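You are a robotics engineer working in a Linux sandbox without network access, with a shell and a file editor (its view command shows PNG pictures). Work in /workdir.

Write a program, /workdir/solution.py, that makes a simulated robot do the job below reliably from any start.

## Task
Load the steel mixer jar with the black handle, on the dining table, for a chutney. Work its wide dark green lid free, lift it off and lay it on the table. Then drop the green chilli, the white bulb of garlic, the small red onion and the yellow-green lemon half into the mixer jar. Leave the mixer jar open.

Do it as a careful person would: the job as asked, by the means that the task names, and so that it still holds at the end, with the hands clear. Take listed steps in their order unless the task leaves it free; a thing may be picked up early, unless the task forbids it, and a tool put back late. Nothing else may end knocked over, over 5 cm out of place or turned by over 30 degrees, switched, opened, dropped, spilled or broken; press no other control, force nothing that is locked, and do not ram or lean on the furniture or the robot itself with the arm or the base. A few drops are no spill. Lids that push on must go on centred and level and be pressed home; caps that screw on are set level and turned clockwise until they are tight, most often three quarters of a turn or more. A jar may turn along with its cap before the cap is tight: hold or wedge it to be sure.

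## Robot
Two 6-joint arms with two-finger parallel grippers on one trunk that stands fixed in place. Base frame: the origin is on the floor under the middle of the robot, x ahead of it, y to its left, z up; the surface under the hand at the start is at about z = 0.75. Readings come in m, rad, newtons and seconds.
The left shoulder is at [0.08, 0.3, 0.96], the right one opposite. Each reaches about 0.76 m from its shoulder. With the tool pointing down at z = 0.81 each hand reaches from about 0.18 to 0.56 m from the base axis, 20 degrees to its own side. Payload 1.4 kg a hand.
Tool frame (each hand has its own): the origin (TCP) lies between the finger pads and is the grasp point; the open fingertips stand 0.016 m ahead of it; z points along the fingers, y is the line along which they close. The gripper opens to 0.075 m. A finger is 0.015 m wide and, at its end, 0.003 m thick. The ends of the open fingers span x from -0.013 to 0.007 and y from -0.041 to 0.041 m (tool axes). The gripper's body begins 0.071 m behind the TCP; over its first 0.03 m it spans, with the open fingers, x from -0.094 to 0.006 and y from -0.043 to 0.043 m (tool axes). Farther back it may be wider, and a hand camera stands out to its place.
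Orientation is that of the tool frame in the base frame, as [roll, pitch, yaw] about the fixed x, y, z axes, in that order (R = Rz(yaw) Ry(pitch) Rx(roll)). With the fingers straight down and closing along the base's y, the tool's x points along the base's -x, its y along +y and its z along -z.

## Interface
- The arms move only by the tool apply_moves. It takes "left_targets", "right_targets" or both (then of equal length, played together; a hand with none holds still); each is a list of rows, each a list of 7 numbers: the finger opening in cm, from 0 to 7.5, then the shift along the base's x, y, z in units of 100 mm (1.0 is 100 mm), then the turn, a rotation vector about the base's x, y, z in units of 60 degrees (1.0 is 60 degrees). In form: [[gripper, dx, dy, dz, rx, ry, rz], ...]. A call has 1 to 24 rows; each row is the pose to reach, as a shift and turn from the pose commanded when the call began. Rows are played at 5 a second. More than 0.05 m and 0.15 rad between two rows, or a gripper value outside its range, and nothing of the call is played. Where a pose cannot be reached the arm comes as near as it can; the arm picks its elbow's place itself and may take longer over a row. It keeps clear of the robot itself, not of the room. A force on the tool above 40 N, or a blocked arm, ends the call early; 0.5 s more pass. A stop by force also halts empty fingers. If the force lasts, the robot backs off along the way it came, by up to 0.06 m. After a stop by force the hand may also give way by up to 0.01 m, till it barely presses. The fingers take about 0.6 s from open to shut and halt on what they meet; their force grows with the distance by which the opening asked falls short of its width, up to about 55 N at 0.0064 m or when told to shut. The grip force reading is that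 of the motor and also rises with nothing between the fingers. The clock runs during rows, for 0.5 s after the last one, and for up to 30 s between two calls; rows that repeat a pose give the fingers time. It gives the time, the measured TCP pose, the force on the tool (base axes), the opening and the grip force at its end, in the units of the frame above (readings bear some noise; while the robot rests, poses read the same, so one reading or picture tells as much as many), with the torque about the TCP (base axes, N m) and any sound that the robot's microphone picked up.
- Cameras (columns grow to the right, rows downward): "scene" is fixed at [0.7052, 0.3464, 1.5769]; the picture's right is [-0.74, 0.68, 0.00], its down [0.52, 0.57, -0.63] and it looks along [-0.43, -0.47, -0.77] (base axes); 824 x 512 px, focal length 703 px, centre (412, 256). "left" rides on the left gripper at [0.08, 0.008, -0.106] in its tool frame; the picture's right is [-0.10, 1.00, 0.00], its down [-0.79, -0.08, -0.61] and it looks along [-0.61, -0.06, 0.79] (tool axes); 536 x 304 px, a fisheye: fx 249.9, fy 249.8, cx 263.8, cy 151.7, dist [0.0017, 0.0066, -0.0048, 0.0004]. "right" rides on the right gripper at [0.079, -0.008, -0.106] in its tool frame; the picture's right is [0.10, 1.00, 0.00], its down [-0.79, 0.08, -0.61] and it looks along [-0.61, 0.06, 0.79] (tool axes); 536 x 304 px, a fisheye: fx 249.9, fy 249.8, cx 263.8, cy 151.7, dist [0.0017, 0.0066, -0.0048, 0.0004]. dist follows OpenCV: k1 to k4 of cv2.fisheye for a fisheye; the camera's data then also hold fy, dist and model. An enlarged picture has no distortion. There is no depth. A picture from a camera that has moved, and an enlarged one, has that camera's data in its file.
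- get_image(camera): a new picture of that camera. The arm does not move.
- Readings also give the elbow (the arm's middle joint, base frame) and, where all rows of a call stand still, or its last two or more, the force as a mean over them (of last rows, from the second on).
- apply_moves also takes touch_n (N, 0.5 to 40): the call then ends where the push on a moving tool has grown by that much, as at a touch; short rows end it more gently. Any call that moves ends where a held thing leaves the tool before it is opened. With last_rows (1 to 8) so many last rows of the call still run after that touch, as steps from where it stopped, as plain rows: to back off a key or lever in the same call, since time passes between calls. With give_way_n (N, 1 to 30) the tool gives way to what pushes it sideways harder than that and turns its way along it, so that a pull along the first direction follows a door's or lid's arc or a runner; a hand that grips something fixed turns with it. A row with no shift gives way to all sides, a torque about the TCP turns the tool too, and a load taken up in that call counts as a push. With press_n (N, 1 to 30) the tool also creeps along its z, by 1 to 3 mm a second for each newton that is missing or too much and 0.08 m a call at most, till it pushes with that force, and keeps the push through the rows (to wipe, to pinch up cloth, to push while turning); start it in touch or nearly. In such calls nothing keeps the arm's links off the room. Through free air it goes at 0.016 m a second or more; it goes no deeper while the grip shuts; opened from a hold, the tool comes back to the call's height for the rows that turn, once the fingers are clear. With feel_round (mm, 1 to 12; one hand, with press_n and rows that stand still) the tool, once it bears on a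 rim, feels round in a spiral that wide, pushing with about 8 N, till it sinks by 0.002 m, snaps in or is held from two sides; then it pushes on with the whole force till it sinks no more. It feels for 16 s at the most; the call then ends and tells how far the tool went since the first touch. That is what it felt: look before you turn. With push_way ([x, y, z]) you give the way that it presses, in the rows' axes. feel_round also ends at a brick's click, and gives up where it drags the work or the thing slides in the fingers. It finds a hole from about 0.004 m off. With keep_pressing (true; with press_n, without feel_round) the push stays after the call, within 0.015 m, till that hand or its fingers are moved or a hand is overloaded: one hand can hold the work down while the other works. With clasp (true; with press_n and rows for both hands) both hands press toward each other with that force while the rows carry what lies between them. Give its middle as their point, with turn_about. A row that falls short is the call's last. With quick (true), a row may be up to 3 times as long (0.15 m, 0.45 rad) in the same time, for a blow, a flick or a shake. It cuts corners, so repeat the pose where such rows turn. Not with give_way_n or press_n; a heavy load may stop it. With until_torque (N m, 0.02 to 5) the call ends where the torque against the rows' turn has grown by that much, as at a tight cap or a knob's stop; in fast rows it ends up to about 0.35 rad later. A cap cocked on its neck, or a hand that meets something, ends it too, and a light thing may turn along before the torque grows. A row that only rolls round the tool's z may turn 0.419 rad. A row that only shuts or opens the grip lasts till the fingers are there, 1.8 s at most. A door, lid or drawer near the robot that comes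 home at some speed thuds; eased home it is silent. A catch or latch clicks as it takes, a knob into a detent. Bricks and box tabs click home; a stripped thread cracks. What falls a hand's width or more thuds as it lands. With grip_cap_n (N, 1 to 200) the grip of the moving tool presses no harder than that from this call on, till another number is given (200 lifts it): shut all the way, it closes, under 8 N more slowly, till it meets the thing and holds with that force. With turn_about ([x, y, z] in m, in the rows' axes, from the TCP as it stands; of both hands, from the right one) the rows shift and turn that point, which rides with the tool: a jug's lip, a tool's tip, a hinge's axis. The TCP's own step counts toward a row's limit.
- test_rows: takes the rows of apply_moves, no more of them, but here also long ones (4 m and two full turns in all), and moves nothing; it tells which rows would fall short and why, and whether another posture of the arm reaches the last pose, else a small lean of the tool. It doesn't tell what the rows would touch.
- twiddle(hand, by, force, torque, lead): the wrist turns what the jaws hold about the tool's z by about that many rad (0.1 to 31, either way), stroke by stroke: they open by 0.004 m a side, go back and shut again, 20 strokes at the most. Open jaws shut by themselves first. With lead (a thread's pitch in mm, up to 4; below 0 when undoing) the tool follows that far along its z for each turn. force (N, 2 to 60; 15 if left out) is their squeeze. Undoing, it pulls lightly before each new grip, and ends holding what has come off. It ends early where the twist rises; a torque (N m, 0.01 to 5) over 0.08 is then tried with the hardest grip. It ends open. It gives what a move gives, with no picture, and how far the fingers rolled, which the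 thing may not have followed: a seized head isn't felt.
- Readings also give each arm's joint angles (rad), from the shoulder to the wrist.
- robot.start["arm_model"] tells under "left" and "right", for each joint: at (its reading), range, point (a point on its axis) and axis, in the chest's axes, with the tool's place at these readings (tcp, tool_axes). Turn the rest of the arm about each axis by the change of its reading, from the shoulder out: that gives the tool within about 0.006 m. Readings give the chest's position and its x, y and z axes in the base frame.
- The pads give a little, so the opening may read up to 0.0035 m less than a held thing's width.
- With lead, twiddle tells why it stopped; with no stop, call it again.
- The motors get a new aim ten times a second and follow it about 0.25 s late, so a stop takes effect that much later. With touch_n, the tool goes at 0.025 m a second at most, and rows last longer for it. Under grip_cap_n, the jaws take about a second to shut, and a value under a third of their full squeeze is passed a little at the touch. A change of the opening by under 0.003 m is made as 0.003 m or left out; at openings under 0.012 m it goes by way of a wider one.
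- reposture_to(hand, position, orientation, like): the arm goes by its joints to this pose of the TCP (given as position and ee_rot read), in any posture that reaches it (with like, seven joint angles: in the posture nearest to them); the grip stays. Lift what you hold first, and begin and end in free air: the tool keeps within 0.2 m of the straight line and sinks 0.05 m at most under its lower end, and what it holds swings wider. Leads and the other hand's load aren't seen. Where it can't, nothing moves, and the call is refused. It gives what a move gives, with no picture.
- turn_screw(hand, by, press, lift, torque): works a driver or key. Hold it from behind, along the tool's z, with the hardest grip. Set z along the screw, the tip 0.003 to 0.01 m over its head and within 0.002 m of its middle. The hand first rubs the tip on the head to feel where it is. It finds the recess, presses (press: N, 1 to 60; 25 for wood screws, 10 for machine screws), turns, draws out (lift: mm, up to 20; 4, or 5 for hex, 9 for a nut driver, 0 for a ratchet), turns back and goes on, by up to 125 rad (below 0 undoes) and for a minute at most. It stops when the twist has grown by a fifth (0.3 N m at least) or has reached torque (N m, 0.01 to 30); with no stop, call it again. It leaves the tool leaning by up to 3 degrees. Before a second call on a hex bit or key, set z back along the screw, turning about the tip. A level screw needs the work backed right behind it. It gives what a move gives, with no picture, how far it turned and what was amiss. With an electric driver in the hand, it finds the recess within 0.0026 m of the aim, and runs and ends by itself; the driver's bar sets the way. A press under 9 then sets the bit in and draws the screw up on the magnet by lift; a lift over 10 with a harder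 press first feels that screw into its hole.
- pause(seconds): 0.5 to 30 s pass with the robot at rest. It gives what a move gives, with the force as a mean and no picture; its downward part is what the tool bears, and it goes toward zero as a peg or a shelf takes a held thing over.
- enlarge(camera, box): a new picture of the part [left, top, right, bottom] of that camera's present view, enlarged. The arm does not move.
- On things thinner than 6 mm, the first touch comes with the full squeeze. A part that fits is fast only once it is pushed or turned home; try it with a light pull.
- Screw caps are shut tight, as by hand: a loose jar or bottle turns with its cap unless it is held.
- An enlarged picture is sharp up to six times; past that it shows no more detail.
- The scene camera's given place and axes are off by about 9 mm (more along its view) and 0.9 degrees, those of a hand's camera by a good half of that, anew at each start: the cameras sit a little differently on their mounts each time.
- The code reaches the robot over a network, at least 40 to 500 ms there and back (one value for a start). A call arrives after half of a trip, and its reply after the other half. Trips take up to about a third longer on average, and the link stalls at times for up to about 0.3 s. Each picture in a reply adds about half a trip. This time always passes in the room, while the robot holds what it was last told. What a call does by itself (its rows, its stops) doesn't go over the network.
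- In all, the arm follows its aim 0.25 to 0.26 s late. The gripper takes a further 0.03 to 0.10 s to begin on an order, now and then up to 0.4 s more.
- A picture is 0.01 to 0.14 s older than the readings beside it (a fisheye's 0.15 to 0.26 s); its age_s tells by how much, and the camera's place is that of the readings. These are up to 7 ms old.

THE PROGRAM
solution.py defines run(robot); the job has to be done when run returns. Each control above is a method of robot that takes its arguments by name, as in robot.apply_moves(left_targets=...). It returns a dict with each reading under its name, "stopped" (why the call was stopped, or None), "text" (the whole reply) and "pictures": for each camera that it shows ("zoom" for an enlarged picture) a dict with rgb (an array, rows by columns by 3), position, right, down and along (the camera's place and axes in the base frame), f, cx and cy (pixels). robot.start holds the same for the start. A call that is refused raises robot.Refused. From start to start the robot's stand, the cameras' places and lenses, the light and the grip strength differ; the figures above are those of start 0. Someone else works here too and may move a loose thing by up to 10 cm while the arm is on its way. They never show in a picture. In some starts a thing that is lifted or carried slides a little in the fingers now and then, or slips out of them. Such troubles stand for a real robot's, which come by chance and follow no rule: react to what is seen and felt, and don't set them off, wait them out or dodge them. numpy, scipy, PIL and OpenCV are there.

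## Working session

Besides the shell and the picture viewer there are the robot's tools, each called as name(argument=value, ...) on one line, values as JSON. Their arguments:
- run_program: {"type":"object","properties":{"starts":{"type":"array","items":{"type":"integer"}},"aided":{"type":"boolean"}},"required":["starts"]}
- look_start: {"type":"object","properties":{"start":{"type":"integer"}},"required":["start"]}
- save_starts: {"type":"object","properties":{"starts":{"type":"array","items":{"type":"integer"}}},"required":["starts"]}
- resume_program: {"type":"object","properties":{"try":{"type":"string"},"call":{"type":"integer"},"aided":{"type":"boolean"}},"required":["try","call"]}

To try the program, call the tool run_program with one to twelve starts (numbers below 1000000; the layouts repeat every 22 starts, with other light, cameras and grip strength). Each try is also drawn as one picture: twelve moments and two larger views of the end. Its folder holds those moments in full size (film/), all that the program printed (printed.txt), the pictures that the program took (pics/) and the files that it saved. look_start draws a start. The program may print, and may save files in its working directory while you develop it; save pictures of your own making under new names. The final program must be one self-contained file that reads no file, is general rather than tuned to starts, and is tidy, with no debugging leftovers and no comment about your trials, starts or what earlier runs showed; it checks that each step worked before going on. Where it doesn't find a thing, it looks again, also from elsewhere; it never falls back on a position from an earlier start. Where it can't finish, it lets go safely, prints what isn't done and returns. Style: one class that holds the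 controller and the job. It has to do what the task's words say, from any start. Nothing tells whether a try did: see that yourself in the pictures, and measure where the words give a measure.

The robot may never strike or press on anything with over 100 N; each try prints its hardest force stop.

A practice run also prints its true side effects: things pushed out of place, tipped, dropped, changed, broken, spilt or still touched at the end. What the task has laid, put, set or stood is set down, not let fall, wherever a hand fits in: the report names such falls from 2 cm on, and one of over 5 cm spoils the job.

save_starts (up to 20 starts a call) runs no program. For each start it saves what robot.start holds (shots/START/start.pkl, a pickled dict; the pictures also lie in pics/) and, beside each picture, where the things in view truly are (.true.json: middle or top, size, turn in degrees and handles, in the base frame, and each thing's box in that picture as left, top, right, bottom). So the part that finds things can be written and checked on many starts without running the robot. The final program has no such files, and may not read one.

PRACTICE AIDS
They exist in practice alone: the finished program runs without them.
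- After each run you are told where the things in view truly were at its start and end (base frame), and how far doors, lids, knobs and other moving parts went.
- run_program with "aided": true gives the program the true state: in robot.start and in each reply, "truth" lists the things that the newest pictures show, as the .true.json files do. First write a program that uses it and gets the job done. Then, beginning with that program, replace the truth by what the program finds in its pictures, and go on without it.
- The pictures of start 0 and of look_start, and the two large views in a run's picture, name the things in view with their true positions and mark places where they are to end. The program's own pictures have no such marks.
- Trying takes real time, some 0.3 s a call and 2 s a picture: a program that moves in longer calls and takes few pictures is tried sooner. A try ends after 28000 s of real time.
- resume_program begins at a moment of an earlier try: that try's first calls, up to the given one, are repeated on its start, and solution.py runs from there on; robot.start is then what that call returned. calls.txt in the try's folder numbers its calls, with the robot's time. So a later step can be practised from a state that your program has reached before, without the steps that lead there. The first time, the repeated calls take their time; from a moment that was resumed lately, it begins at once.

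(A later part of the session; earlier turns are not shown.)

```bash
cd /workdir && ls && ls dev src runs && cat src/00_head.py src/10_arms.py
```

```text
dev
pics
runs
shots
solution.py
src
start0
dev:
__pycache__
base.py
build.py
colstat.py
devlog.py
ed.py
geo.py
kin.py
m0.png
m1.png
m2.png
m3.png
mont.py
mv.sh
offline.py
showlog.py
t_cal.py
t_cal2.py
t_col.py
t_fit.py
t_food.py
t_jar.py
t_m2.py
t_mouth.py
t_reach.py
t_tip.py
t_tip2.py
t_view.py
tips.py
tl.py

runs:
003_start29
004_start29
005_start29
006_start0
006_start1
006_start2
007_start1
008_start0
008_start2
008_start3
008_start4
008_start5
008_start6

src:
00_head.py
10_arms.py
20_vision.py
30_job.py
"""Open the mixer jar, lay its lid on the table and drop the four chutney ingredients in."""
from types import SimpleNamespace

import cv2
import numpy as np
from scipy.sparse.csgraph import shortest_path
from scipy.spatial.transform import Rotation

UP = np.array([0.0, 0.0, 1.0])
LEVEL = np.array([1.0, 1.0, 0.0])
TABLE = 0.75

# The arms, in metres.
HANDS = {"left": 1, "right": -1}
OTHER = {"left": "right", "right": "left"}
SHOULDER = np.array([0.06, 0.3, 0.96])
UPPER_ARM, FOREARM, WRIST_LINK = 0.264, 0.252, 0.074
WRIST = np.array([-0.043, 0.0, -0.167])
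WIDE, TIP = 0.075, 0.016

# A finger's outline in the tool's axes, with y counted outward from its inner face.
FINGER = np.array([
    (-0.07, 0, -0.066), (-0.039, 0, -0.03), (-0.0244, 0, -0.01), (-0.0138, 0, 0.005), (-0.005, 0, 0.016),
    (0.005, 0, 0.0165), (0.007, 0.003, 0.016), (0.007, 0.0042, 0.008), (0.007, 0.0055, 0), (0.007, 0.0075, -0.01),
    (0.007, 0.0157, -0.03), (0.007, 0.024, -0.05), (0.007, 0.024, -0.07)])
# Balls (x, y, z, radius) that cover a finger, and the gripper's body, camera and wrist.
FINGER_BALLS = [(0, 0.002, 0.012, 0.004), (-0.005, 0.002, -0.003, 0.007), (0.002, 0.007, -0.022, 0.006),
                (-0.026, 0.003, -0.022, 0.007), (0, 0.016, -0.05, 0.009), (-0.048, 0.006, -0.05, 0.01)]
BODY_BALLS = [(-0.075, -0.03, -0.088, 0.02), (-0.075, 0.03, -0.088, 0.02), (-0.015, -0.035, -0.09, 0.022),
              (-0.015, 0.035, -0.09, 0.022), (-0.043, 0, -0.12, 0.04), (-0.043, 0, -0.175, 0.055),
              (-0.043, 0, -0.24, 0.05), (0.035, 0, -0.12, 0.015), (0.082, 0, -0.112, 0.024)]

# The jar and its lid: radii, and heights over the table.
FOOT_RADIUS, FOOT_LOW, FOOT_HIGH = 0.0485, 0.006, 0.031
RIM_RADIUS, RIM_HIGH = 0.0635, 0.168
HANDLE_OUT, HANDLE_RADIUS, HANDLE_LOW, HANDLE_GRIP, HANDLE_HIGH = 0.109, 0.009, 0.060, 0.095, 0.152
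LID_RADIUS, LID_SKIRT, LID_HIGH = 0.0693, 0.011, 0.171
# These heights count from the lid's upper edge.
KNOB_RADIUS, KNOB_LOW, KNOB_HIGH, LID_DEPTH = 0.0156, 0.003, 0.021, 0.02

KNOB_TILT = 0.78

# The ingredients in the order of loading: the radius of the outline and the height of its middle.
FOODS = {
    "chilli": SimpleNamespace(radius=0.034, middle=0.005),
    "garlic": SimpleNamespace(radius=0.021, middle=0.017),
    "onion": SimpleNamespace(radius=0.025, middle=0.022),
    "lemon": SimpleNamespace(radius=0.019, middle=0.004),
}
# For all that is gripped: the opening beforehand, the least and most opening of a hold, and the squeeze in newtons.
GRIPS = {
    "handle": SimpleNamespace(opening=0.06, least=0.012, most=0.026, squeeze=200),
    "lid": SimpleNamespace(opening=WIDE, least=0.025, most=0.036, squeeze=200),
    "chilli": SimpleNamespace(opening=0.05, least=0.0025, most=0.02, squeeze=12),
    "garlic": SimpleNamespace(opening=WIDE, least=0.024, most=0.054, squeeze=15),
    "onion": SimpleNamespace(opening=WIDE, least=0.034, most=0.066, squeeze=15),
    "lemon": SimpleNamespace(opening=WIDE, least=0.014, most=0.048, squeeze=12),
}


class ChutneyLoader:
    """Controller and job: one hand steadies the jar while the other takes its lid off, then both load it."""

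    class Setback(Exception):
        """A step did not work out."""

    def __init__(self, robot):
        self.robot = robot
        self.readings = dict(robot.start)
        self.random = np.random.default_rng(0)
        self.opening = dict.fromkeys(HANDS, WIDE)
        self.held = dict.fromkeys(HANDS)
        self.way_out = dict.fromkeys(HANDS)
        self.table = dict.fromkeys(HANDS, TABLE)
        self.mount = {}
        self.wood = {}
        self.jar = None
        self.lid = None
        self.food = {}
        self.decoys = []
        self.overviews = []
        self.done = set()

    # ------------------------------------------------------------------ geometry of the arms

    def pose(self, hand):
        turn = Rotation.from_euler("xyz", self.readings[f"{hand}_ee_rot"]).as_matrix()
        return np.array(self.readings[f"{hand}_position"]), turn

    def width(self, hand):
        return self.readings[f"{hand}_gripper_width"]

    @staticmethod
    def toward(heading):
        return np.stack([np.cos(heading), np.sin(heading), 0 * heading], axis=-1)

    @staticmethod
    def wrapped(angle, period=2 * np.pi):
        return (angle + period / 2) % period - period / 2

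    @staticmethod
    def leaning(heading, tilt):
        """Tool axes with the fingers tilted up from straight down toward a heading, closing level."""
        angles = np.stack(np.broadcast_arrays(-tilt, heading), axis=-1)
        return Rotation.from_euler("yz", angles).as_matrix() * [-1, 1, -1]

    @staticmethod
    def bearing(hand, point):
        return np.arctan2(point[..., 1] - HANDS[hand] * SHOULDER[1], point[..., 0] - SHOULDER[0])

    @staticmethod
    def reach(hand, positions, turns):
        """How many radians the joints keep from their limits at these tool poses."""
        wrist = positions + turns @ WRIST - SHOULDER * [1, HANDS[hand], 1]
        out = wrist * LEVEL / np.linalg.norm(wrist * LEVEL, axis=-1, keepdims=True)
        side = np.cross(UP, out)
        lean = (turns[..., 2] * side).sum(axis=-1)
        link = turns[..., 2] - lean[..., None] * side
        link /= np.linalg.norm(link, axis=-1, keepdims=True)
        span = wrist - WRIST_LINK * link - 0.02 * out
        stretch = ((span ** 2).sum(axis=-1) - UPPER_ARM ** 2 - FOREARM ** 2) / (2 * UPPER_ARM * FOREARM)
        bend = np.arccos(np.clip(stretch, -1, 1))
        slope = np.arctan2(span[..., 2], (span * out).sum(axis=-1))
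        slope -= np.arctan2(UPPER_ARM * np.sin(bend), FOREARM + UPPER_ARM * np.cos(bend))
        pitch = slope - np.arctan2(link[..., 2], (link * out).sum(axis=-1)) - 0.24
        roll = np.arccos(np.clip((turns[..., 0] * np.cross(side, link)).sum(axis=-1), -1, 1))
        return np.min([(bend - 0.3) / 2, 2.8 - bend, 1.535 - abs(pitch), 2.05 - roll, 0.9 - abs(lean)], axis=0)

    def posts(self, hand, ignore):
        """What a hand must keep off, as upright cylinders (x, y, bottom, top, radius)."""
        posts = [(-0.14, y, 0, 0.88, 0.25) for y in (-0.3, -0.1, 0.1, 0.3)] + [(0, 0, 0, 1.6, 0.07)]
        position, turn = self.pose(OTHER[hand])
        for offset, radius in (((0, 0, -0.02), 0.045), ((-0.04, 0, -0.085), 0.065), (WRIST, 0.06),
                               ((-0.043, 0, -0.24), 0.06), ((0.08, 0, -0.11), 0.03)):
            x, y, z = position + turn @ offset
            posts.append((x, y, z - radius, z + radius, radius))
        if self.jar:
            for share in (0.4, 0.7, 1.0):
                radius = FOOT_RADIUS + share * (RIM_RADIUS - FOOT_RADIUS)
                posts.append((*self.jar.foot[:2], TABLE + (share - 0.4) * RIM_HIGH, TABLE + RIM_HIGH, radius))
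            if ignore != "handle" and self.jar.heading is not None:
                for out, low in ((HANDLE_OUT, HANDLE_LOW), (0.09, 0.14), (0.075, 0.14)):
                    x, y, _ = self.jar.foot + out * self.toward(self.jar.heading)
                    posts.append((x, y, TABLE + low, TABLE + HANDLE_HIGH + HANDLE_RADIUS, HANDLE_RADIUS))
        if self.lid is not None and "lid" not in self.held.values():
            x, y, z = self.lid
            posts += [(x, y, z - LID_SKIRT, z + KNOB_LOW, LID_RADIUS), (x, y, z, z + KNOB_HIGH, KNOB_RADIUS)]
        for name, sighting in self.food.items():
            if name != ignore:
                top = TABLE + max(2 * FOODS[name].middle, 0.02)
                posts.append((*sighting.place[:2], TABLE, top, FOODS[name].radius))
        return np.array(posts)

    def room(self, hand, positions, turns, opening, ignore=None):
        """The least gap between a hand, with what it holds, and the things around it at these tool poses."""
        balls = [(x, side * (opening / 2 + y), z, r) for x, y, z, r in FINGER_BALLS for side in (-1, 1)] + BODY_BALLS
        if self.held[hand] in FOODS:
            balls.append((0, 0, TIP - FOODS[self.held[hand]].middle, FOODS[self.held[hand]].radius))
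        elif self.held[hand] == "lid":
            edge = 0.06 * self.toward(np.arange(12) * np.pi / 6) - 0.03 * UP
            balls += [(*point, 0.012) for point in edge @ self.leaning(0.0, KNOB_TILT)]
        balls = np.array(balls)
        centres = positions[..., None, :] + balls[:, :3] @ np.swapaxes(turns, -1, -2)
        gaps = []
        for x, y, bottom, top, radius in self.posts(hand, ignore):
            aside = np.hypot(centres[..., 0] - x, centres[..., 1] - y) - radius
            over = np.maximum(centres[..., 2] - top, bottom - centres[..., 2])
            gap = np.hypot(aside.clip(0), over.clip(0)) + np.maximum(aside, over).clip(max=0)
            gaps.append((gap - balls[:, 3]).min(axis=-1))
        return np.min(gaps, axis=0)

    def drawback(self, hand, positions, turns, opening, ignore=None, gap=0.035):
        """A cost that grows as tool poses come nearer than a gap to things, or near the limits of the reach."""
        room, reach = self.room(hand, positions, turns, opening, ignore), self.reach(hand, positions, turns)
        return (((gap - room).clip(0) / 0.01) ** 2 + ((0.2 - reach).clip(0) / 0.1) ** 2
                + 100 * (room < 0.002) + 300 * (reach < 0.05))

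    @staticmethod
    def between(start, end, shares):
        """Poses at these shares of the straight way from one pose to another."""
        swing = Rotation.from_matrix(end[1] @ start[1].T).as_rotvec()
        return (start[0] + np.outer(shares, end[0] - start[0]),
                Rotation.from_rotvec(np.outer(shares, swing)).as_matrix() @ start[1])

    @staticmethod
    def apart(start, end):
        """Distance and angle between two poses."""
        return np.linalg.norm(end[0] - start[0]), Rotation.from_matrix(end[1] @ start[1].T).magnitude()

    def route(self, hand, goal):
        """The poses by which a hand gets to a goal with the most ease and room."""
        nodes = [self.pose(hand), goal]
        tilts = [KNOB_TILT] if self.held[hand] == "lid" else [0.35, 0.7]
        for position, turn in nodes[:2]:
            bearing = self.bearing(hand, position)
            turns = [turn, *self.leaning(bearing, np.array(tilts))]
            for height in {max(position[2], level) for level in (0.88, 0.95, 1.0)}:
                for back in (0, 0.08):
                    via = position * LEVEL + height * UP - back * self.toward(bearing)
                    nodes += [(via, axes) for axes in turns if self.reach(hand, via, axes) > 0.1]
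        pairs = np.triu_indices(len(nodes), 1)
        legs = [(nodes[i], nodes[j]) for i, j in zip(*pairs)]
        positions, turns = map(np.array, zip(*(self.between(*leg, np.linspace(0.03, 0.97, 16)) for leg in legs)))
        lengths = np.array([self.apart(*leg) for leg in legs]) @ [1, 0.1]
        costs = np.zeros((len(nodes), len(nodes)))
        costs[pairs] = 0.04 + lengths * (1 + self.drawback(hand, positions, turns, self.width(hand)).mean(axis=1))
        previous = shortest_path(costs, directed=False, indices=1, return_predecessors=True)[1]
        way = [previous[0]]
        while way[-1] != 1:
            way.append(previous[way[-1]])
        return [nodes[index] for index in way]

    # ------------------------------------------------------------------ moving

    def play(self, steps, **options):
        """Play each hand's rows of shifts and turns; tells why they were stopped, if they were."""
        targets = {f"{hand}_targets": [[100 * self.opening[hand], *(10 * row[:3]), *(3 / np.pi * row[3:])]
                                       for row in np.asarray(rows, float)] for hand, rows in steps.items()}
        reply = self.robot.apply_moves(**targets, **options)
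        self.readings.update({"heard": None, **reply})
        return reply["stopped"]

    def follow(self, hand, poses, step=0.03, **options):
        """Move through poses by straight legs, and come to rest at the last one."""
        path = [self.pose(hand)]
        for pose in poses:
            count = int(max(np.divide(self.apart(path[-1], pose), (step, 0.12)))) + 1
            path += zip(*self.between(path[-1], pose, np.linspace(0, 1, count + 1)[1:]))
        path.append(path[-1])
        for first in range(0, len(path) - 1, 24):
            origin, axes = path[first]
            rows = [[*(position - origin), *Rotation.from_matrix(turn @ axes.T).as_rotvec()]
                    for position, turn in path[first + 1:first + 25]]
            stopped = self.play({hand: rows}, **options)
            if stopped:
                raise self.Setback(f"the {hand} hand was stopped: {stopped}")

    def shift(self, hand, by, **options):
        position, turn = self.pose(hand)
        self.follow(hand, [(position + by, turn)], **options)

    def go(self, hand, position, turn, step=0.02):
        """Move straight through free air and take up what the soft joints fall short."""
        self.follow(hand, [(position, turn)], step)
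        if np.linalg.norm(position - self.pose(hand)[0]) > 0.003:
            self.follow(hand, [(position, turn)], step)

    def travel(self, hand, position, turn):
        """Move to a pose round whatever is in the way."""
        self.withdraw(hand)
        if max(np.divide(self.apart(self.pose(hand), (position, turn)), (0.015, 0.08))) > 1:
            self.follow(hand, self.route(hand, (position, turn)))
        if np.linalg.norm(position - self.pose(hand)[0]) > 0.04:
            raise self.Setback(f"the {hand} hand did not get where it was sent")

    def close_in(self, hand, target, turn, offsets, locate, tolerance):
        """Step up to a target by these offsets from it, locating it anew after each step."""
        self.travel(hand, target + offsets[0], turn)
        for step in range(1, len(offsets) + 2):
            expected, target = target, locate()
            if np.linalg.norm(target - expected) > 0.03:
                raise self.Setback("the target is not where it was")
            if step >= len(offsets) and np.linalg.norm(target + offsets[-1] - self.pose(hand)[0]) < tolerance:
                break
            self.way_out[hand] = (target + offsets[0], turn)
            self.go(hand, target + offsets[min(step, len(offsets) - 1)], turn)

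    def withdraw(self, hand):
        """Back a hand out of a tight place by the way it came."""
        way_out, self.way_out[hand] = self.way_out[hand], None
        if way_out:
            self.follow(hand, [way_out], step=0.02)

    def park(self, hand):
        self.travel(hand, np.array([0.3, 0.33 * HANDS[hand], 0.95]), self.leaning(0.0, 0.1))

    def touch_down(self, hand, force, depth):
        """Sink until the hand, or what it holds, rests on something, by this depth at the most."""
        start = self.pose(hand)[0][2]
        while start - self.pose(hand)[0][2] < depth:
            height = self.pose(hand)[0][2]
            self.play({hand: np.zeros((6, 6))}, press_n=force, push_way=[0, 0, -1])
            if height - self.pose(hand)[0][2] < 0.005:
                return
        raise self.Setback(f"the {hand} hand found nothing to rest on")

    def grip(self, hand, thing):
        self.opening[hand], self.held[hand] = 0.0, thing
        self.play({hand: np.zeros((4, 6))}, grip_cap_n=GRIPS[thing].squeeze)
        self.check_hold(hand)

    def holds(self, hand):
        thing = self.held[hand]
        return thing is not None and GRIPS[thing].least < self.width(hand) < GRIPS[thing].most

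    def check_hold(self, hand):
        if not self.holds(hand):
            raise self.Setback(f"the {hand} hand has no hold of the {self.held[hand]}")

    def release(self, hand):
        self.opening[hand], self.held[hand] = min(WIDE, max(self.width(hand) + 0.028, 0.05)), None
        self.play({hand: np.zeros((2, 6))})
```

```bash
cd /workdir && cat src/20_vision.py
```

```text
    # ------------------------------------------------------------------ cameras

    def look(self, camera, picture=None):
        """A view from a camera; a hand camera is calibrated at the first chance."""
        picture = picture or self.robot.get_image(camera=camera)["pictures"][camera]
        if camera in HANDS and camera not in self.mount and not self.held[camera]:
            self.calibrate(self.view(camera, picture))
        return self.view(camera, picture)

    def view(self, camera, picture):
        """A picture with its corrected camera pose, colour maps and the mask of its usable pixels."""
        rgb = picture["rgb"]
        view = SimpleNamespace(
            camera=camera, rgb=rgb, origin=np.array(picture["position"], float),
            axes=np.array([picture["right"], picture["down"], picture["along"]], float),
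            focal=np.array([picture["f"], picture.get("fy", picture["f"])]),
            centre=np.array([picture["cx"], picture["cy"]]), dist=picture.get("dist"))
        rows, columns = np.indices(rgb.shape[:2])
        view.rays = self.rays(view, np.dstack([columns, rows]))
        view.usable = np.ones(rgb.shape[:2], bool)
        view.table = self.table.get(camera, TABLE)
        if camera in HANDS:
            view.origin += self.pose(camera)[1] @ self.mount.get(camera, np.zeros(3))
            view.usable = ~self.hand_mask(view) & (view.rays @ view.axes[2] > np.cos(1.08))
        log = np.log(cv2.GaussianBlur(rgb, (0, 0), 0.7).astype(np.float32) + 8)
        colour = np.dstack([log[..., 0] - log[..., 1], log[..., 2] - log[..., 1], log.mean(axis=2)])
        if camera not in self.wood:
            spots = self.on_level(view, view.rays, TABLE)
            near = (abs(spots[..., 0] - 0.37) < 0.1) & (abs(spots[..., 1]) < 0.3) & view.usable
            near &= colour[..., 0] > np.median(colour[near][:, 0])
            self.wood[camera] = np.median(colour[near], axis=0)
        view.red, view.blue, view.light = np.moveaxis(colour - self.wood[camera], 2, 0)
        view.black = np.clip(-1.3 * view.light - 0.65 * view.red, 0, 2).astype(np.float32)
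        return view

    @staticmethod
    def rays(view, pixels):
        flat = (np.asarray(pixels, float) - view.centre) / view.focal
        size = np.linalg.norm(flat, axis=-1, keepdims=True) + 1e-9
        angle = np.arctan(size)
        if view.dist is not None:
            for _ in range(3):
                angle = size / np.polyval([*view.dist[::-1], 1], np.minimum(angle, 1.4) ** 2)
        return np.concatenate([flat / size * np.sin(angle), np.cos(angle)], axis=-1) @ view.axes

    @staticmethod
    def project(view, points):
        local = (np.asarray(points) - view.origin) @ view.axes.T
        size = np.linalg.norm(local[..., :2], axis=-1, keepdims=True) + 1e-9
        angle = np.minimum(np.arctan2(size, local[..., 2:]), 1.5)
        if view.dist is None:
            off_axis = np.tan(angle)
        else:
            off_axis = angle * np.polyval([*view.dist[::-1], 1], angle ** 2)
        return view.centre + view.focal * local[..., :2] / size * off_axis

    @staticmethod
    def on_level(view, rays, height):
        """Where rays meet a level below the camera; rays that do not sink land far away."""
        return view.origin + rays * (height - view.origin[2]) / np.minimum(rays[..., 2:], -0.01)

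    def sample(self, view, image, points):
        """An image's values at points of the room, and which of those points the view shows."""
        pixels = self.project(view, points).astype(np.float32)
        pixels = pixels.reshape(-1, pixels.shape[-2], 2)
        values = cv2.remap(image, pixels, None, cv2.INTER_LINEAR)
        shown = cv2.remap(view.usable.astype(np.uint8), pixels, None, cv2.INTER_NEAREST) > 0
        return values.reshape(points.shape[:-1]), shown.reshape(points.shape[:-1])

    def finger_outline(self, hand, side):
        """A finger's outline as its hand's camera sees it, in the base frame."""
        position, turn = self.pose(hand)
        outline = FINGER * [1, side, 1] + [0, side * self.width(hand) / 2, 0]
        return position + outline[::side] @ turn.T

    def hand_mask(self, view):
        position, turn = self.pose(view.camera)
        body = [(0.007, y, -0.064) for y in np.linspace(-0.06, 0.06, 7)] + [(0.03, y, -0.12) for y in (0.05, -0.05)]
        outlines = [position + np.array(body) @ turn.T] + [self.finger_outline(view.camera, s) for s in (-1, 1)]
        mask = np.zeros(view.rgb.shape[:2], np.uint8)
        for outline in outlines:
            cv2.fillPoly(mask, [self.project(view, outline).round().astype(np.int32)], 1)
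        if self.held[view.camera] in FOODS:
            food, half = FOODS[self.held[view.camera]], self.width(view.camera) / 2 + 0.005
            sphere = Rotation.create_group("I").apply([0.2, 0.4, 0.9])
            load = sphere * [1.25 * food.radius, half, half] + [0, 0, TIP - food.middle]
            pixels = self.project(view, position + load @ turn.T).round().astype(np.int32)
            cv2.fillConvexPoly(mask, cv2.convexHull(pixels), 1)
        return cv2.dilate(mask, np.ones((7, 7), np.uint8)) > 0

    # ------------------------------------------------------------------ fitting outlines

    def contrast(self, view, edges, gap):
        """For each tried pose, how clearly the picture shows its edges, and what share of them is in view.

        An edge is (image, points, tangents, radius, weight): the image is high on one side of a
        line that runs beside the points at that radius.
        """
        total = shown_total = weight_total = 0.0
        for image, points, tangents, radius, weight in edges:
            normal = np.cross(points - view.origin, tangents)
            normal /= np.linalg.norm(normal, axis=-1, keepdims=True) + 1e-9
            inner, inner_shown = self.sample(view, image, points + (radius - gap) * normal)
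            outer, outer_shown = self.sample(view, image, points + (radius + gap) * normal)
            shown = inner_shown & outer_shown
            total += weight * (np.clip(inner - outer, -0.3, 1.0) * shown).mean(axis=-1)
            shown_total += weight * shown.mean(axis=-1)
            weight_total += weight
        return total / (0.7 * shown_total + 0.3 * weight_total), shown_total / weight_total

    def fit(self, view, model, starts, spread, gap=0.007):
        """The pose near one of the starts at which a model's edges suit the picture best, and its contrast."""
        starts, spread = np.array(starts, float), np.array(spread, float)
        order = np.argsort(-self.contrast(view, model(starts), gap)[0])
        best, best_score = starts[order[0]], -1.0
        for start in starts[order[:3]]:
            mean, shape = start, np.diag(spread ** 2)
            for width in np.geomspace(gap, 0.0012, 14):
                tries = self.random.multivariate_normal(mean, shape, 160)
                score = self.contrast(view, model(tries), width)[0]
                score -= 0.004 * (((tries - start) / spread) ** 2).sum(axis=1)
                elite = tries[np.argsort(-score)[:24]]
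                shape = 0.35 * shape + 0.65 * (elite - mean).T @ (elite - mean) / len(elite)
                mean = elite.mean(axis=0)
            score = self.contrast(view, model(mean[None]), 0.002)[0][0]
            if score > best_score:
                best, best_score = mean, score
        return best, best_score

    @staticmethod
    def arc(view, middle, radius, height, near, count=14):
        """The half of a level circle that faces the camera, or the other half: offsets and tangents."""
        toward = view.origin[:2] - middle[:, :2].mean(axis=0)
        half = np.arccos(min(radius / np.linalg.norm(toward), 0.7))
        angles = np.linspace(-half, half, count) if near else np.linspace(half, 2 * np.pi - half, count)
        angles = angles + np.arctan2(toward[1], toward[0])
        outward = np.column_stack([np.cos(angles), np.sin(angles), np.zeros(count)])
        return radius * outward + height * UP, np.cross(UP, outward)

    @staticmethod
    def placed(poses, offsets):
        """Offsets carried to poses whose first five numbers are a place and a small lean."""
        lean = np.column_stack([poses[:, 3:5], np.zeros(len(poses))])
        return poses[:, None, :3] + offsets + np.cross(lean[:, None], offsets)

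    def calibrate(self, view):
        """Correct a hand camera's place by the outline of its open fingers."""
        dark = -np.log(cv2.GaussianBlur(view.rgb[..., 0], (0, 0), 0.8).astype(np.float32) + 8) * 1.5
        bare = SimpleNamespace(**{**vars(view), "usable": np.ones_like(view.usable)})
        lines = [self.finger_outline(view.camera, side)[::side][1:-2][::side] for side in (-1, 1)]
        shares = np.array([0.15, 0.5, 0.85])[:, None, None]
        points = np.vstack([(line[:-1] + shares * np.diff(line, axis=0)).reshape(-1, 3) for line in lines])
        tangents = np.vstack([np.tile(-np.diff(line, axis=0), (3, 1)) for line in lines])
        shift, score = self.fit(bare, lambda tries: [(dark, points - tries[:, None], tangents, 0.0, 1.0)],
                                self.random.normal(0, 0.006, (600, 3)), [0.003] * 3, gap=0.003)
        if score > 0.7:
            self.mount[view.camera] = self.pose(view.camera)[1].T @ shift

    def find_lid(self, view, height):
        """The middle of the lid's upper edge, which is expected at about this height; None if not seen."""
        teal = np.clip(self.likeness(view, "lid"), 0, 1).astype(np.float32)
        spots = self.on_level(view, view.rays, height)
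        region = view.usable & (abs(spots[..., 0] - 0.5) < 0.35) & (abs(spots[..., 1]) < 0.55)
        count, labels, boxes, _ = cv2.connectedComponentsWithStats(((teal > 0.5) & region).astype(np.uint8))
        if count < 2 or boxes[1:, cv2.CC_STAT_AREA].max() < 250:
            return None
        sight = view.rays[labels == 1 + boxes[1:, cv2.CC_STAT_AREA].argmax()].mean(axis=0)
        guess = self.on_level(view, sight, height)
        shade = -1.5 * view.light
        stem = np.outer(np.linspace(KNOB_LOW + 0.002, KNOB_HIGH - 0.006, 5), UP)

        def model(poses):
            near, near_way = self.arc(view, poses, LID_RADIUS, -LID_SKIRT, True)
            far, far_way = self.arc(view, poses, LID_RADIUS, 0.0, False, 22)
            base, base_way = self.arc(view, poses, KNOB_RADIUS, KNOB_LOW, True, 6)
            return [(teal, self.placed(poses, near), near_way, 0.0, 1.0),
                    (teal, self.placed(poses, far), far_way, 0.0, 1.5),
                    (shade, self.placed(poses, base), base_way, 0.0, 0.2),
                    (shade, self.placed(poses, stem), UP, KNOB_RADIUS, 0.2),
                    (shade, self.placed(poses, stem), -UP, KNOB_RADIUS, 0.2)]

        hand = view.camera in HANDS
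        starts = [*guess, 0, 0] + self.random.normal(0, 1, (800, 5)) * [0.025, 0.025, 0.008 * hand, 0, 0]
        spread = [0.006, 0.006, 0.005, 0.05, 0.05] if hand else [0.006, 0.006, 0.001, 0.01, 0.01]
        pose, score = self.fit(view, model, starts, spread)
        return SimpleNamespace(place=pose[:3], score=score) if score > 0.42 else None

    def foot_edges(self, view, poses):
        post = np.outer(np.linspace(FOOT_LOW + 0.004, FOOT_HIGH - 0.004, 4), UP)
        upper, upper_way = self.arc(view, poses, FOOT_RADIUS, FOOT_HIGH, True)
        lower, lower_way = self.arc(view, poses, FOOT_RADIUS, FOOT_LOW, True)
        return [(view.black, self.placed(poses, upper), -upper_way, 0.0, 1.0),
                (view.black, self.placed(poses, lower), lower_way, 0.0, 0.5),
                (view.black, self.placed(poses, post), UP, FOOT_RADIUS, 0.4),
                (view.black, self.placed(poses, post), -UP, FOOT_RADIUS, 0.4)]

    def handle_edges(self, view, poses):
        tube = np.array([(HANDLE_OUT, z) for z in np.linspace(HANDLE_LOW + 0.004, HANDLE_HIGH - 0.025, 10)]
                        + [(HANDLE_OUT - 0.006, HANDLE_HIGH - 0.007), (HANDLE_OUT - 0.02, HANDLE_HIGH)])
        points = self.placed(poses, tube[:, :1] * self.toward(poses[:, 5])[:, None] + tube[:, 1:] * UP)
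        way, end = np.gradient(points, axis=1), points[:, :1] - 0.004 * UP
        return [(view.black, points, way, HANDLE_RADIUS, 0.8), (view.black, points, -way, HANDLE_RADIUS, 0.8),
                (view.black, end, np.cross(end - view.origin, UP), 0.002, 0.2)]

    def find_jar(self, view, guess, heading=None):
        """The jar's footprint near a guess, the heading of its handle and where that is gripped; None if not seen."""
        starts = [*guess[:2], TABLE, 0, 0, heading or 0] + self.random.normal(0, 1, (4000, 6)) * [
            0.012, 0.012, 0.008, 0, 0, 3.0 if heading is None else 0.15]
        pose, score = self.fit(view, lambda poses: self.foot_edges(view, poses) + self.handle_edges(view, poses),
                               starts, [0.007, 0.007, 0.006, 0.04, 0.04, 0.1])
        sides = [self.contrast(view, [edge], 0.002)[0][0] for edge in self.handle_edges(view, pose[None])[:2]]
        if score < 0.45 or min(sides) < 0.3:
            return None
        grip = self.placed(pose[None], HANDLE_OUT * self.toward(pose[5]) + HANDLE_GRIP * UP)[0, 0]
        return SimpleNamespace(foot=pose[:3], heading=self.wrapped(pose[5]), grip=grip)

    def find_mouth(self, view, guess, doubt):
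        """The middle of the open jar's rim near a guess; None if not seen."""
        steel = (np.clip(self.likeness(view, "steel"), 0, 1) + 0.4 * view.light).astype(np.float32)

        def model(poses):
            near, near_way = self.arc(view, poses, RIM_RADIUS, 0.0, True, 20)
            far, far_way = self.arc(view, poses, RIM_RADIUS, 0.0, False, 30)
            return [(steel, self.placed(poses, near), near_way, 0.0, 1.0), (steel, self.placed(poses, far), far_way, 0.0, 1.0)]

        starts = [*guess, 0, 0] + self.random.normal(0, 1, (4000, 5)) * [doubt, doubt, 0.008, 0, 0]
        pose, score = self.fit(view, model, starts, [0.006, 0.006, 0.005, 0.04, 0.04])
        return pose[:3] if score > 0.55 else None

    def clutter(self, view, points):
        """For points on the table, 0 where a view shows bare wood, up to 1 where it shows something else."""
        strange = (np.hypot(view.red, view.blue) - 0.15) / 0.15
        values, shown = self.sample(view, strange.clip(0, 1).astype(np.float32), points)
        return np.where(shown, values, 1.0)

    # ------------------------------------------------------------------ finding the food

    @staticmethod
    def likeness(view, name):
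        """How much each pixel has a thing's colour, from about 0 on the wood to about 1 on the thing."""
        red, blue = view.red, view.blue
        if name == "chilli":
            return np.minimum(-red / 0.6, -(red + blue) / 0.7) * (blue < 0.05) * (red - 0.6 * blue < -0.02)
        if name == "garlic":
            return np.minimum(-red / 0.3, 1.2) * (red > -0.5) * (blue > -0.1) - 3 * np.clip(red + blue, -0.05, 0.2)
        if name == "onion":
            return np.minimum((red + blue) / 0.3, (blue + 0.05) / 0.12)
        if name == "lemon":
            return np.minimum(-(red + blue) / 1.0, -red / 0.2) * (red > -0.56)
        if name == "steel":
            return np.minimum(1.5 * blue - 2.3 * red, 1) - 2 * np.maximum(abs(1.5 * red + 2.3 * blue) - 0.25, 0)
        return np.minimum(-red - 0.38, blue - 0.25 * red + 0.05) / 0.3

    def find_food(self, view, name):
        """Places on the table where a view shows this food, the most convincing first."""
        food = FOODS[name]
        level = view.table + food.middle
        spots = self.on_level(view, view.rays, level)
        region = view.usable & (abs(spots[..., 0] - 0.43) < 0.3) & (abs(spots[..., 1]) < 0.55)
        if self.jar and view.origin[2] > TABLE + RIM_HIGH:
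            off_axis = self.on_level(view, view.rays, TABLE + RIM_HIGH) - self.jar.foot
            region &= np.hypot(off_axis[..., 0], off_axis[..., 1]) > RIM_RADIUS + 0.02 * (view.camera not in HANDS)
        likeness = self.likeness(view, name).astype(np.float32)
        pixel_angle = np.linalg.norm(np.cross(np.gradient(view.rays, axis=0), np.gradient(view.rays, axis=1)), axis=2)
        ring = np.ones((5, 5), np.uint8)
        found = []
        for threshold in np.arange(0.25, 1.2, 0.1):
            mask = ((likeness > threshold) & region).astype(np.uint8)
            if name != "chilli":
                mask = cv2.morphologyEx(mask, cv2.MORPH_OPEN, np.ones((3, 3), np.uint8))
            for outline in cv2.findContours(mask, cv2.RETR_EXTERNAL, cv2.CHAIN_APPROX_SIMPLE)[0]:
                if not 15 < cv2.contourArea(outline) < 12000:
                    continue
                left, top, wide, high = cv2.boundingRect(outline)
                box = np.s_[max(top - 4, 0):top + high + 4, max(left - 4, 0):left + wide + 4]
                blob = np.zeros(mask.shape, np.uint8)
                blob = cv2.drawContours(blob, [outline], 0, 1, -1)[box]
                around = cv2.dilate(blob, ring) > blob
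                edge = blob > cv2.erode(blob, ring)
                step = np.median(likeness[box][edge]) - np.percentile(likeness[box][around], 60)
                whole = region[box][around].mean() * (min(left, top) > 0)
                rays, weights = view.rays[box][blob > 0], pixel_angle[box][blob > 0]
                sighting = self.measure(view, name, rays, weights)
                sighting.score *= np.clip(step / 0.35, 0, 2) * whole ** 3
                if sighting.score > 0.2:
                    found.append(sighting)
        best = []
        for sighting in sorted(found, key=lambda s: -s.score):
            if all(np.linalg.norm(sighting.place - other.place) > 0.03 for other in best):
                best.append(sighting)
        return best

    def measure(self, view, name, rays, weights):
        """Place and heading of a blob, scored by how well its size and shape suit this food."""
        food = FOODS[name]
        sight = np.average(rays, axis=0, weights=weights)
        sight /= np.linalg.norm(sight)
        place = self.on_level(view, sight, view.table + food.middle)
        distance = np.linalg.norm(place - view.origin)
        radius = distance * np.sqrt(weights.sum() / np.pi)
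        if name == "chilli":
            spots = self.on_level(view, rays, view.table + food.middle)[:, :2]
            along = np.linalg.eigh(np.cov(spots.T))[1][:, 1]
            low, high = np.percentile((spots - place[:2]) @ along, [1, 99])
            misfits = [np.log((high - low) / 0.06) / 0.3, np.log(radius / 0.013) / 0.3]
            heading = np.arctan2(along[1], along[0])
        else:
            spread = distance * 2 * np.sqrt(np.linalg.eigvalsh(np.cov(rays.T, aweights=weights))[2])
            misfits = [np.log(radius / food.radius) / 0.2, np.log(spread / radius) / 0.25]
            heading = None
        score = np.exp(-0.5 * np.sum(np.square(misfits)))
        return SimpleNamespace(place=place, heading=heading, score=score, distance=distance, radius=radius)
```

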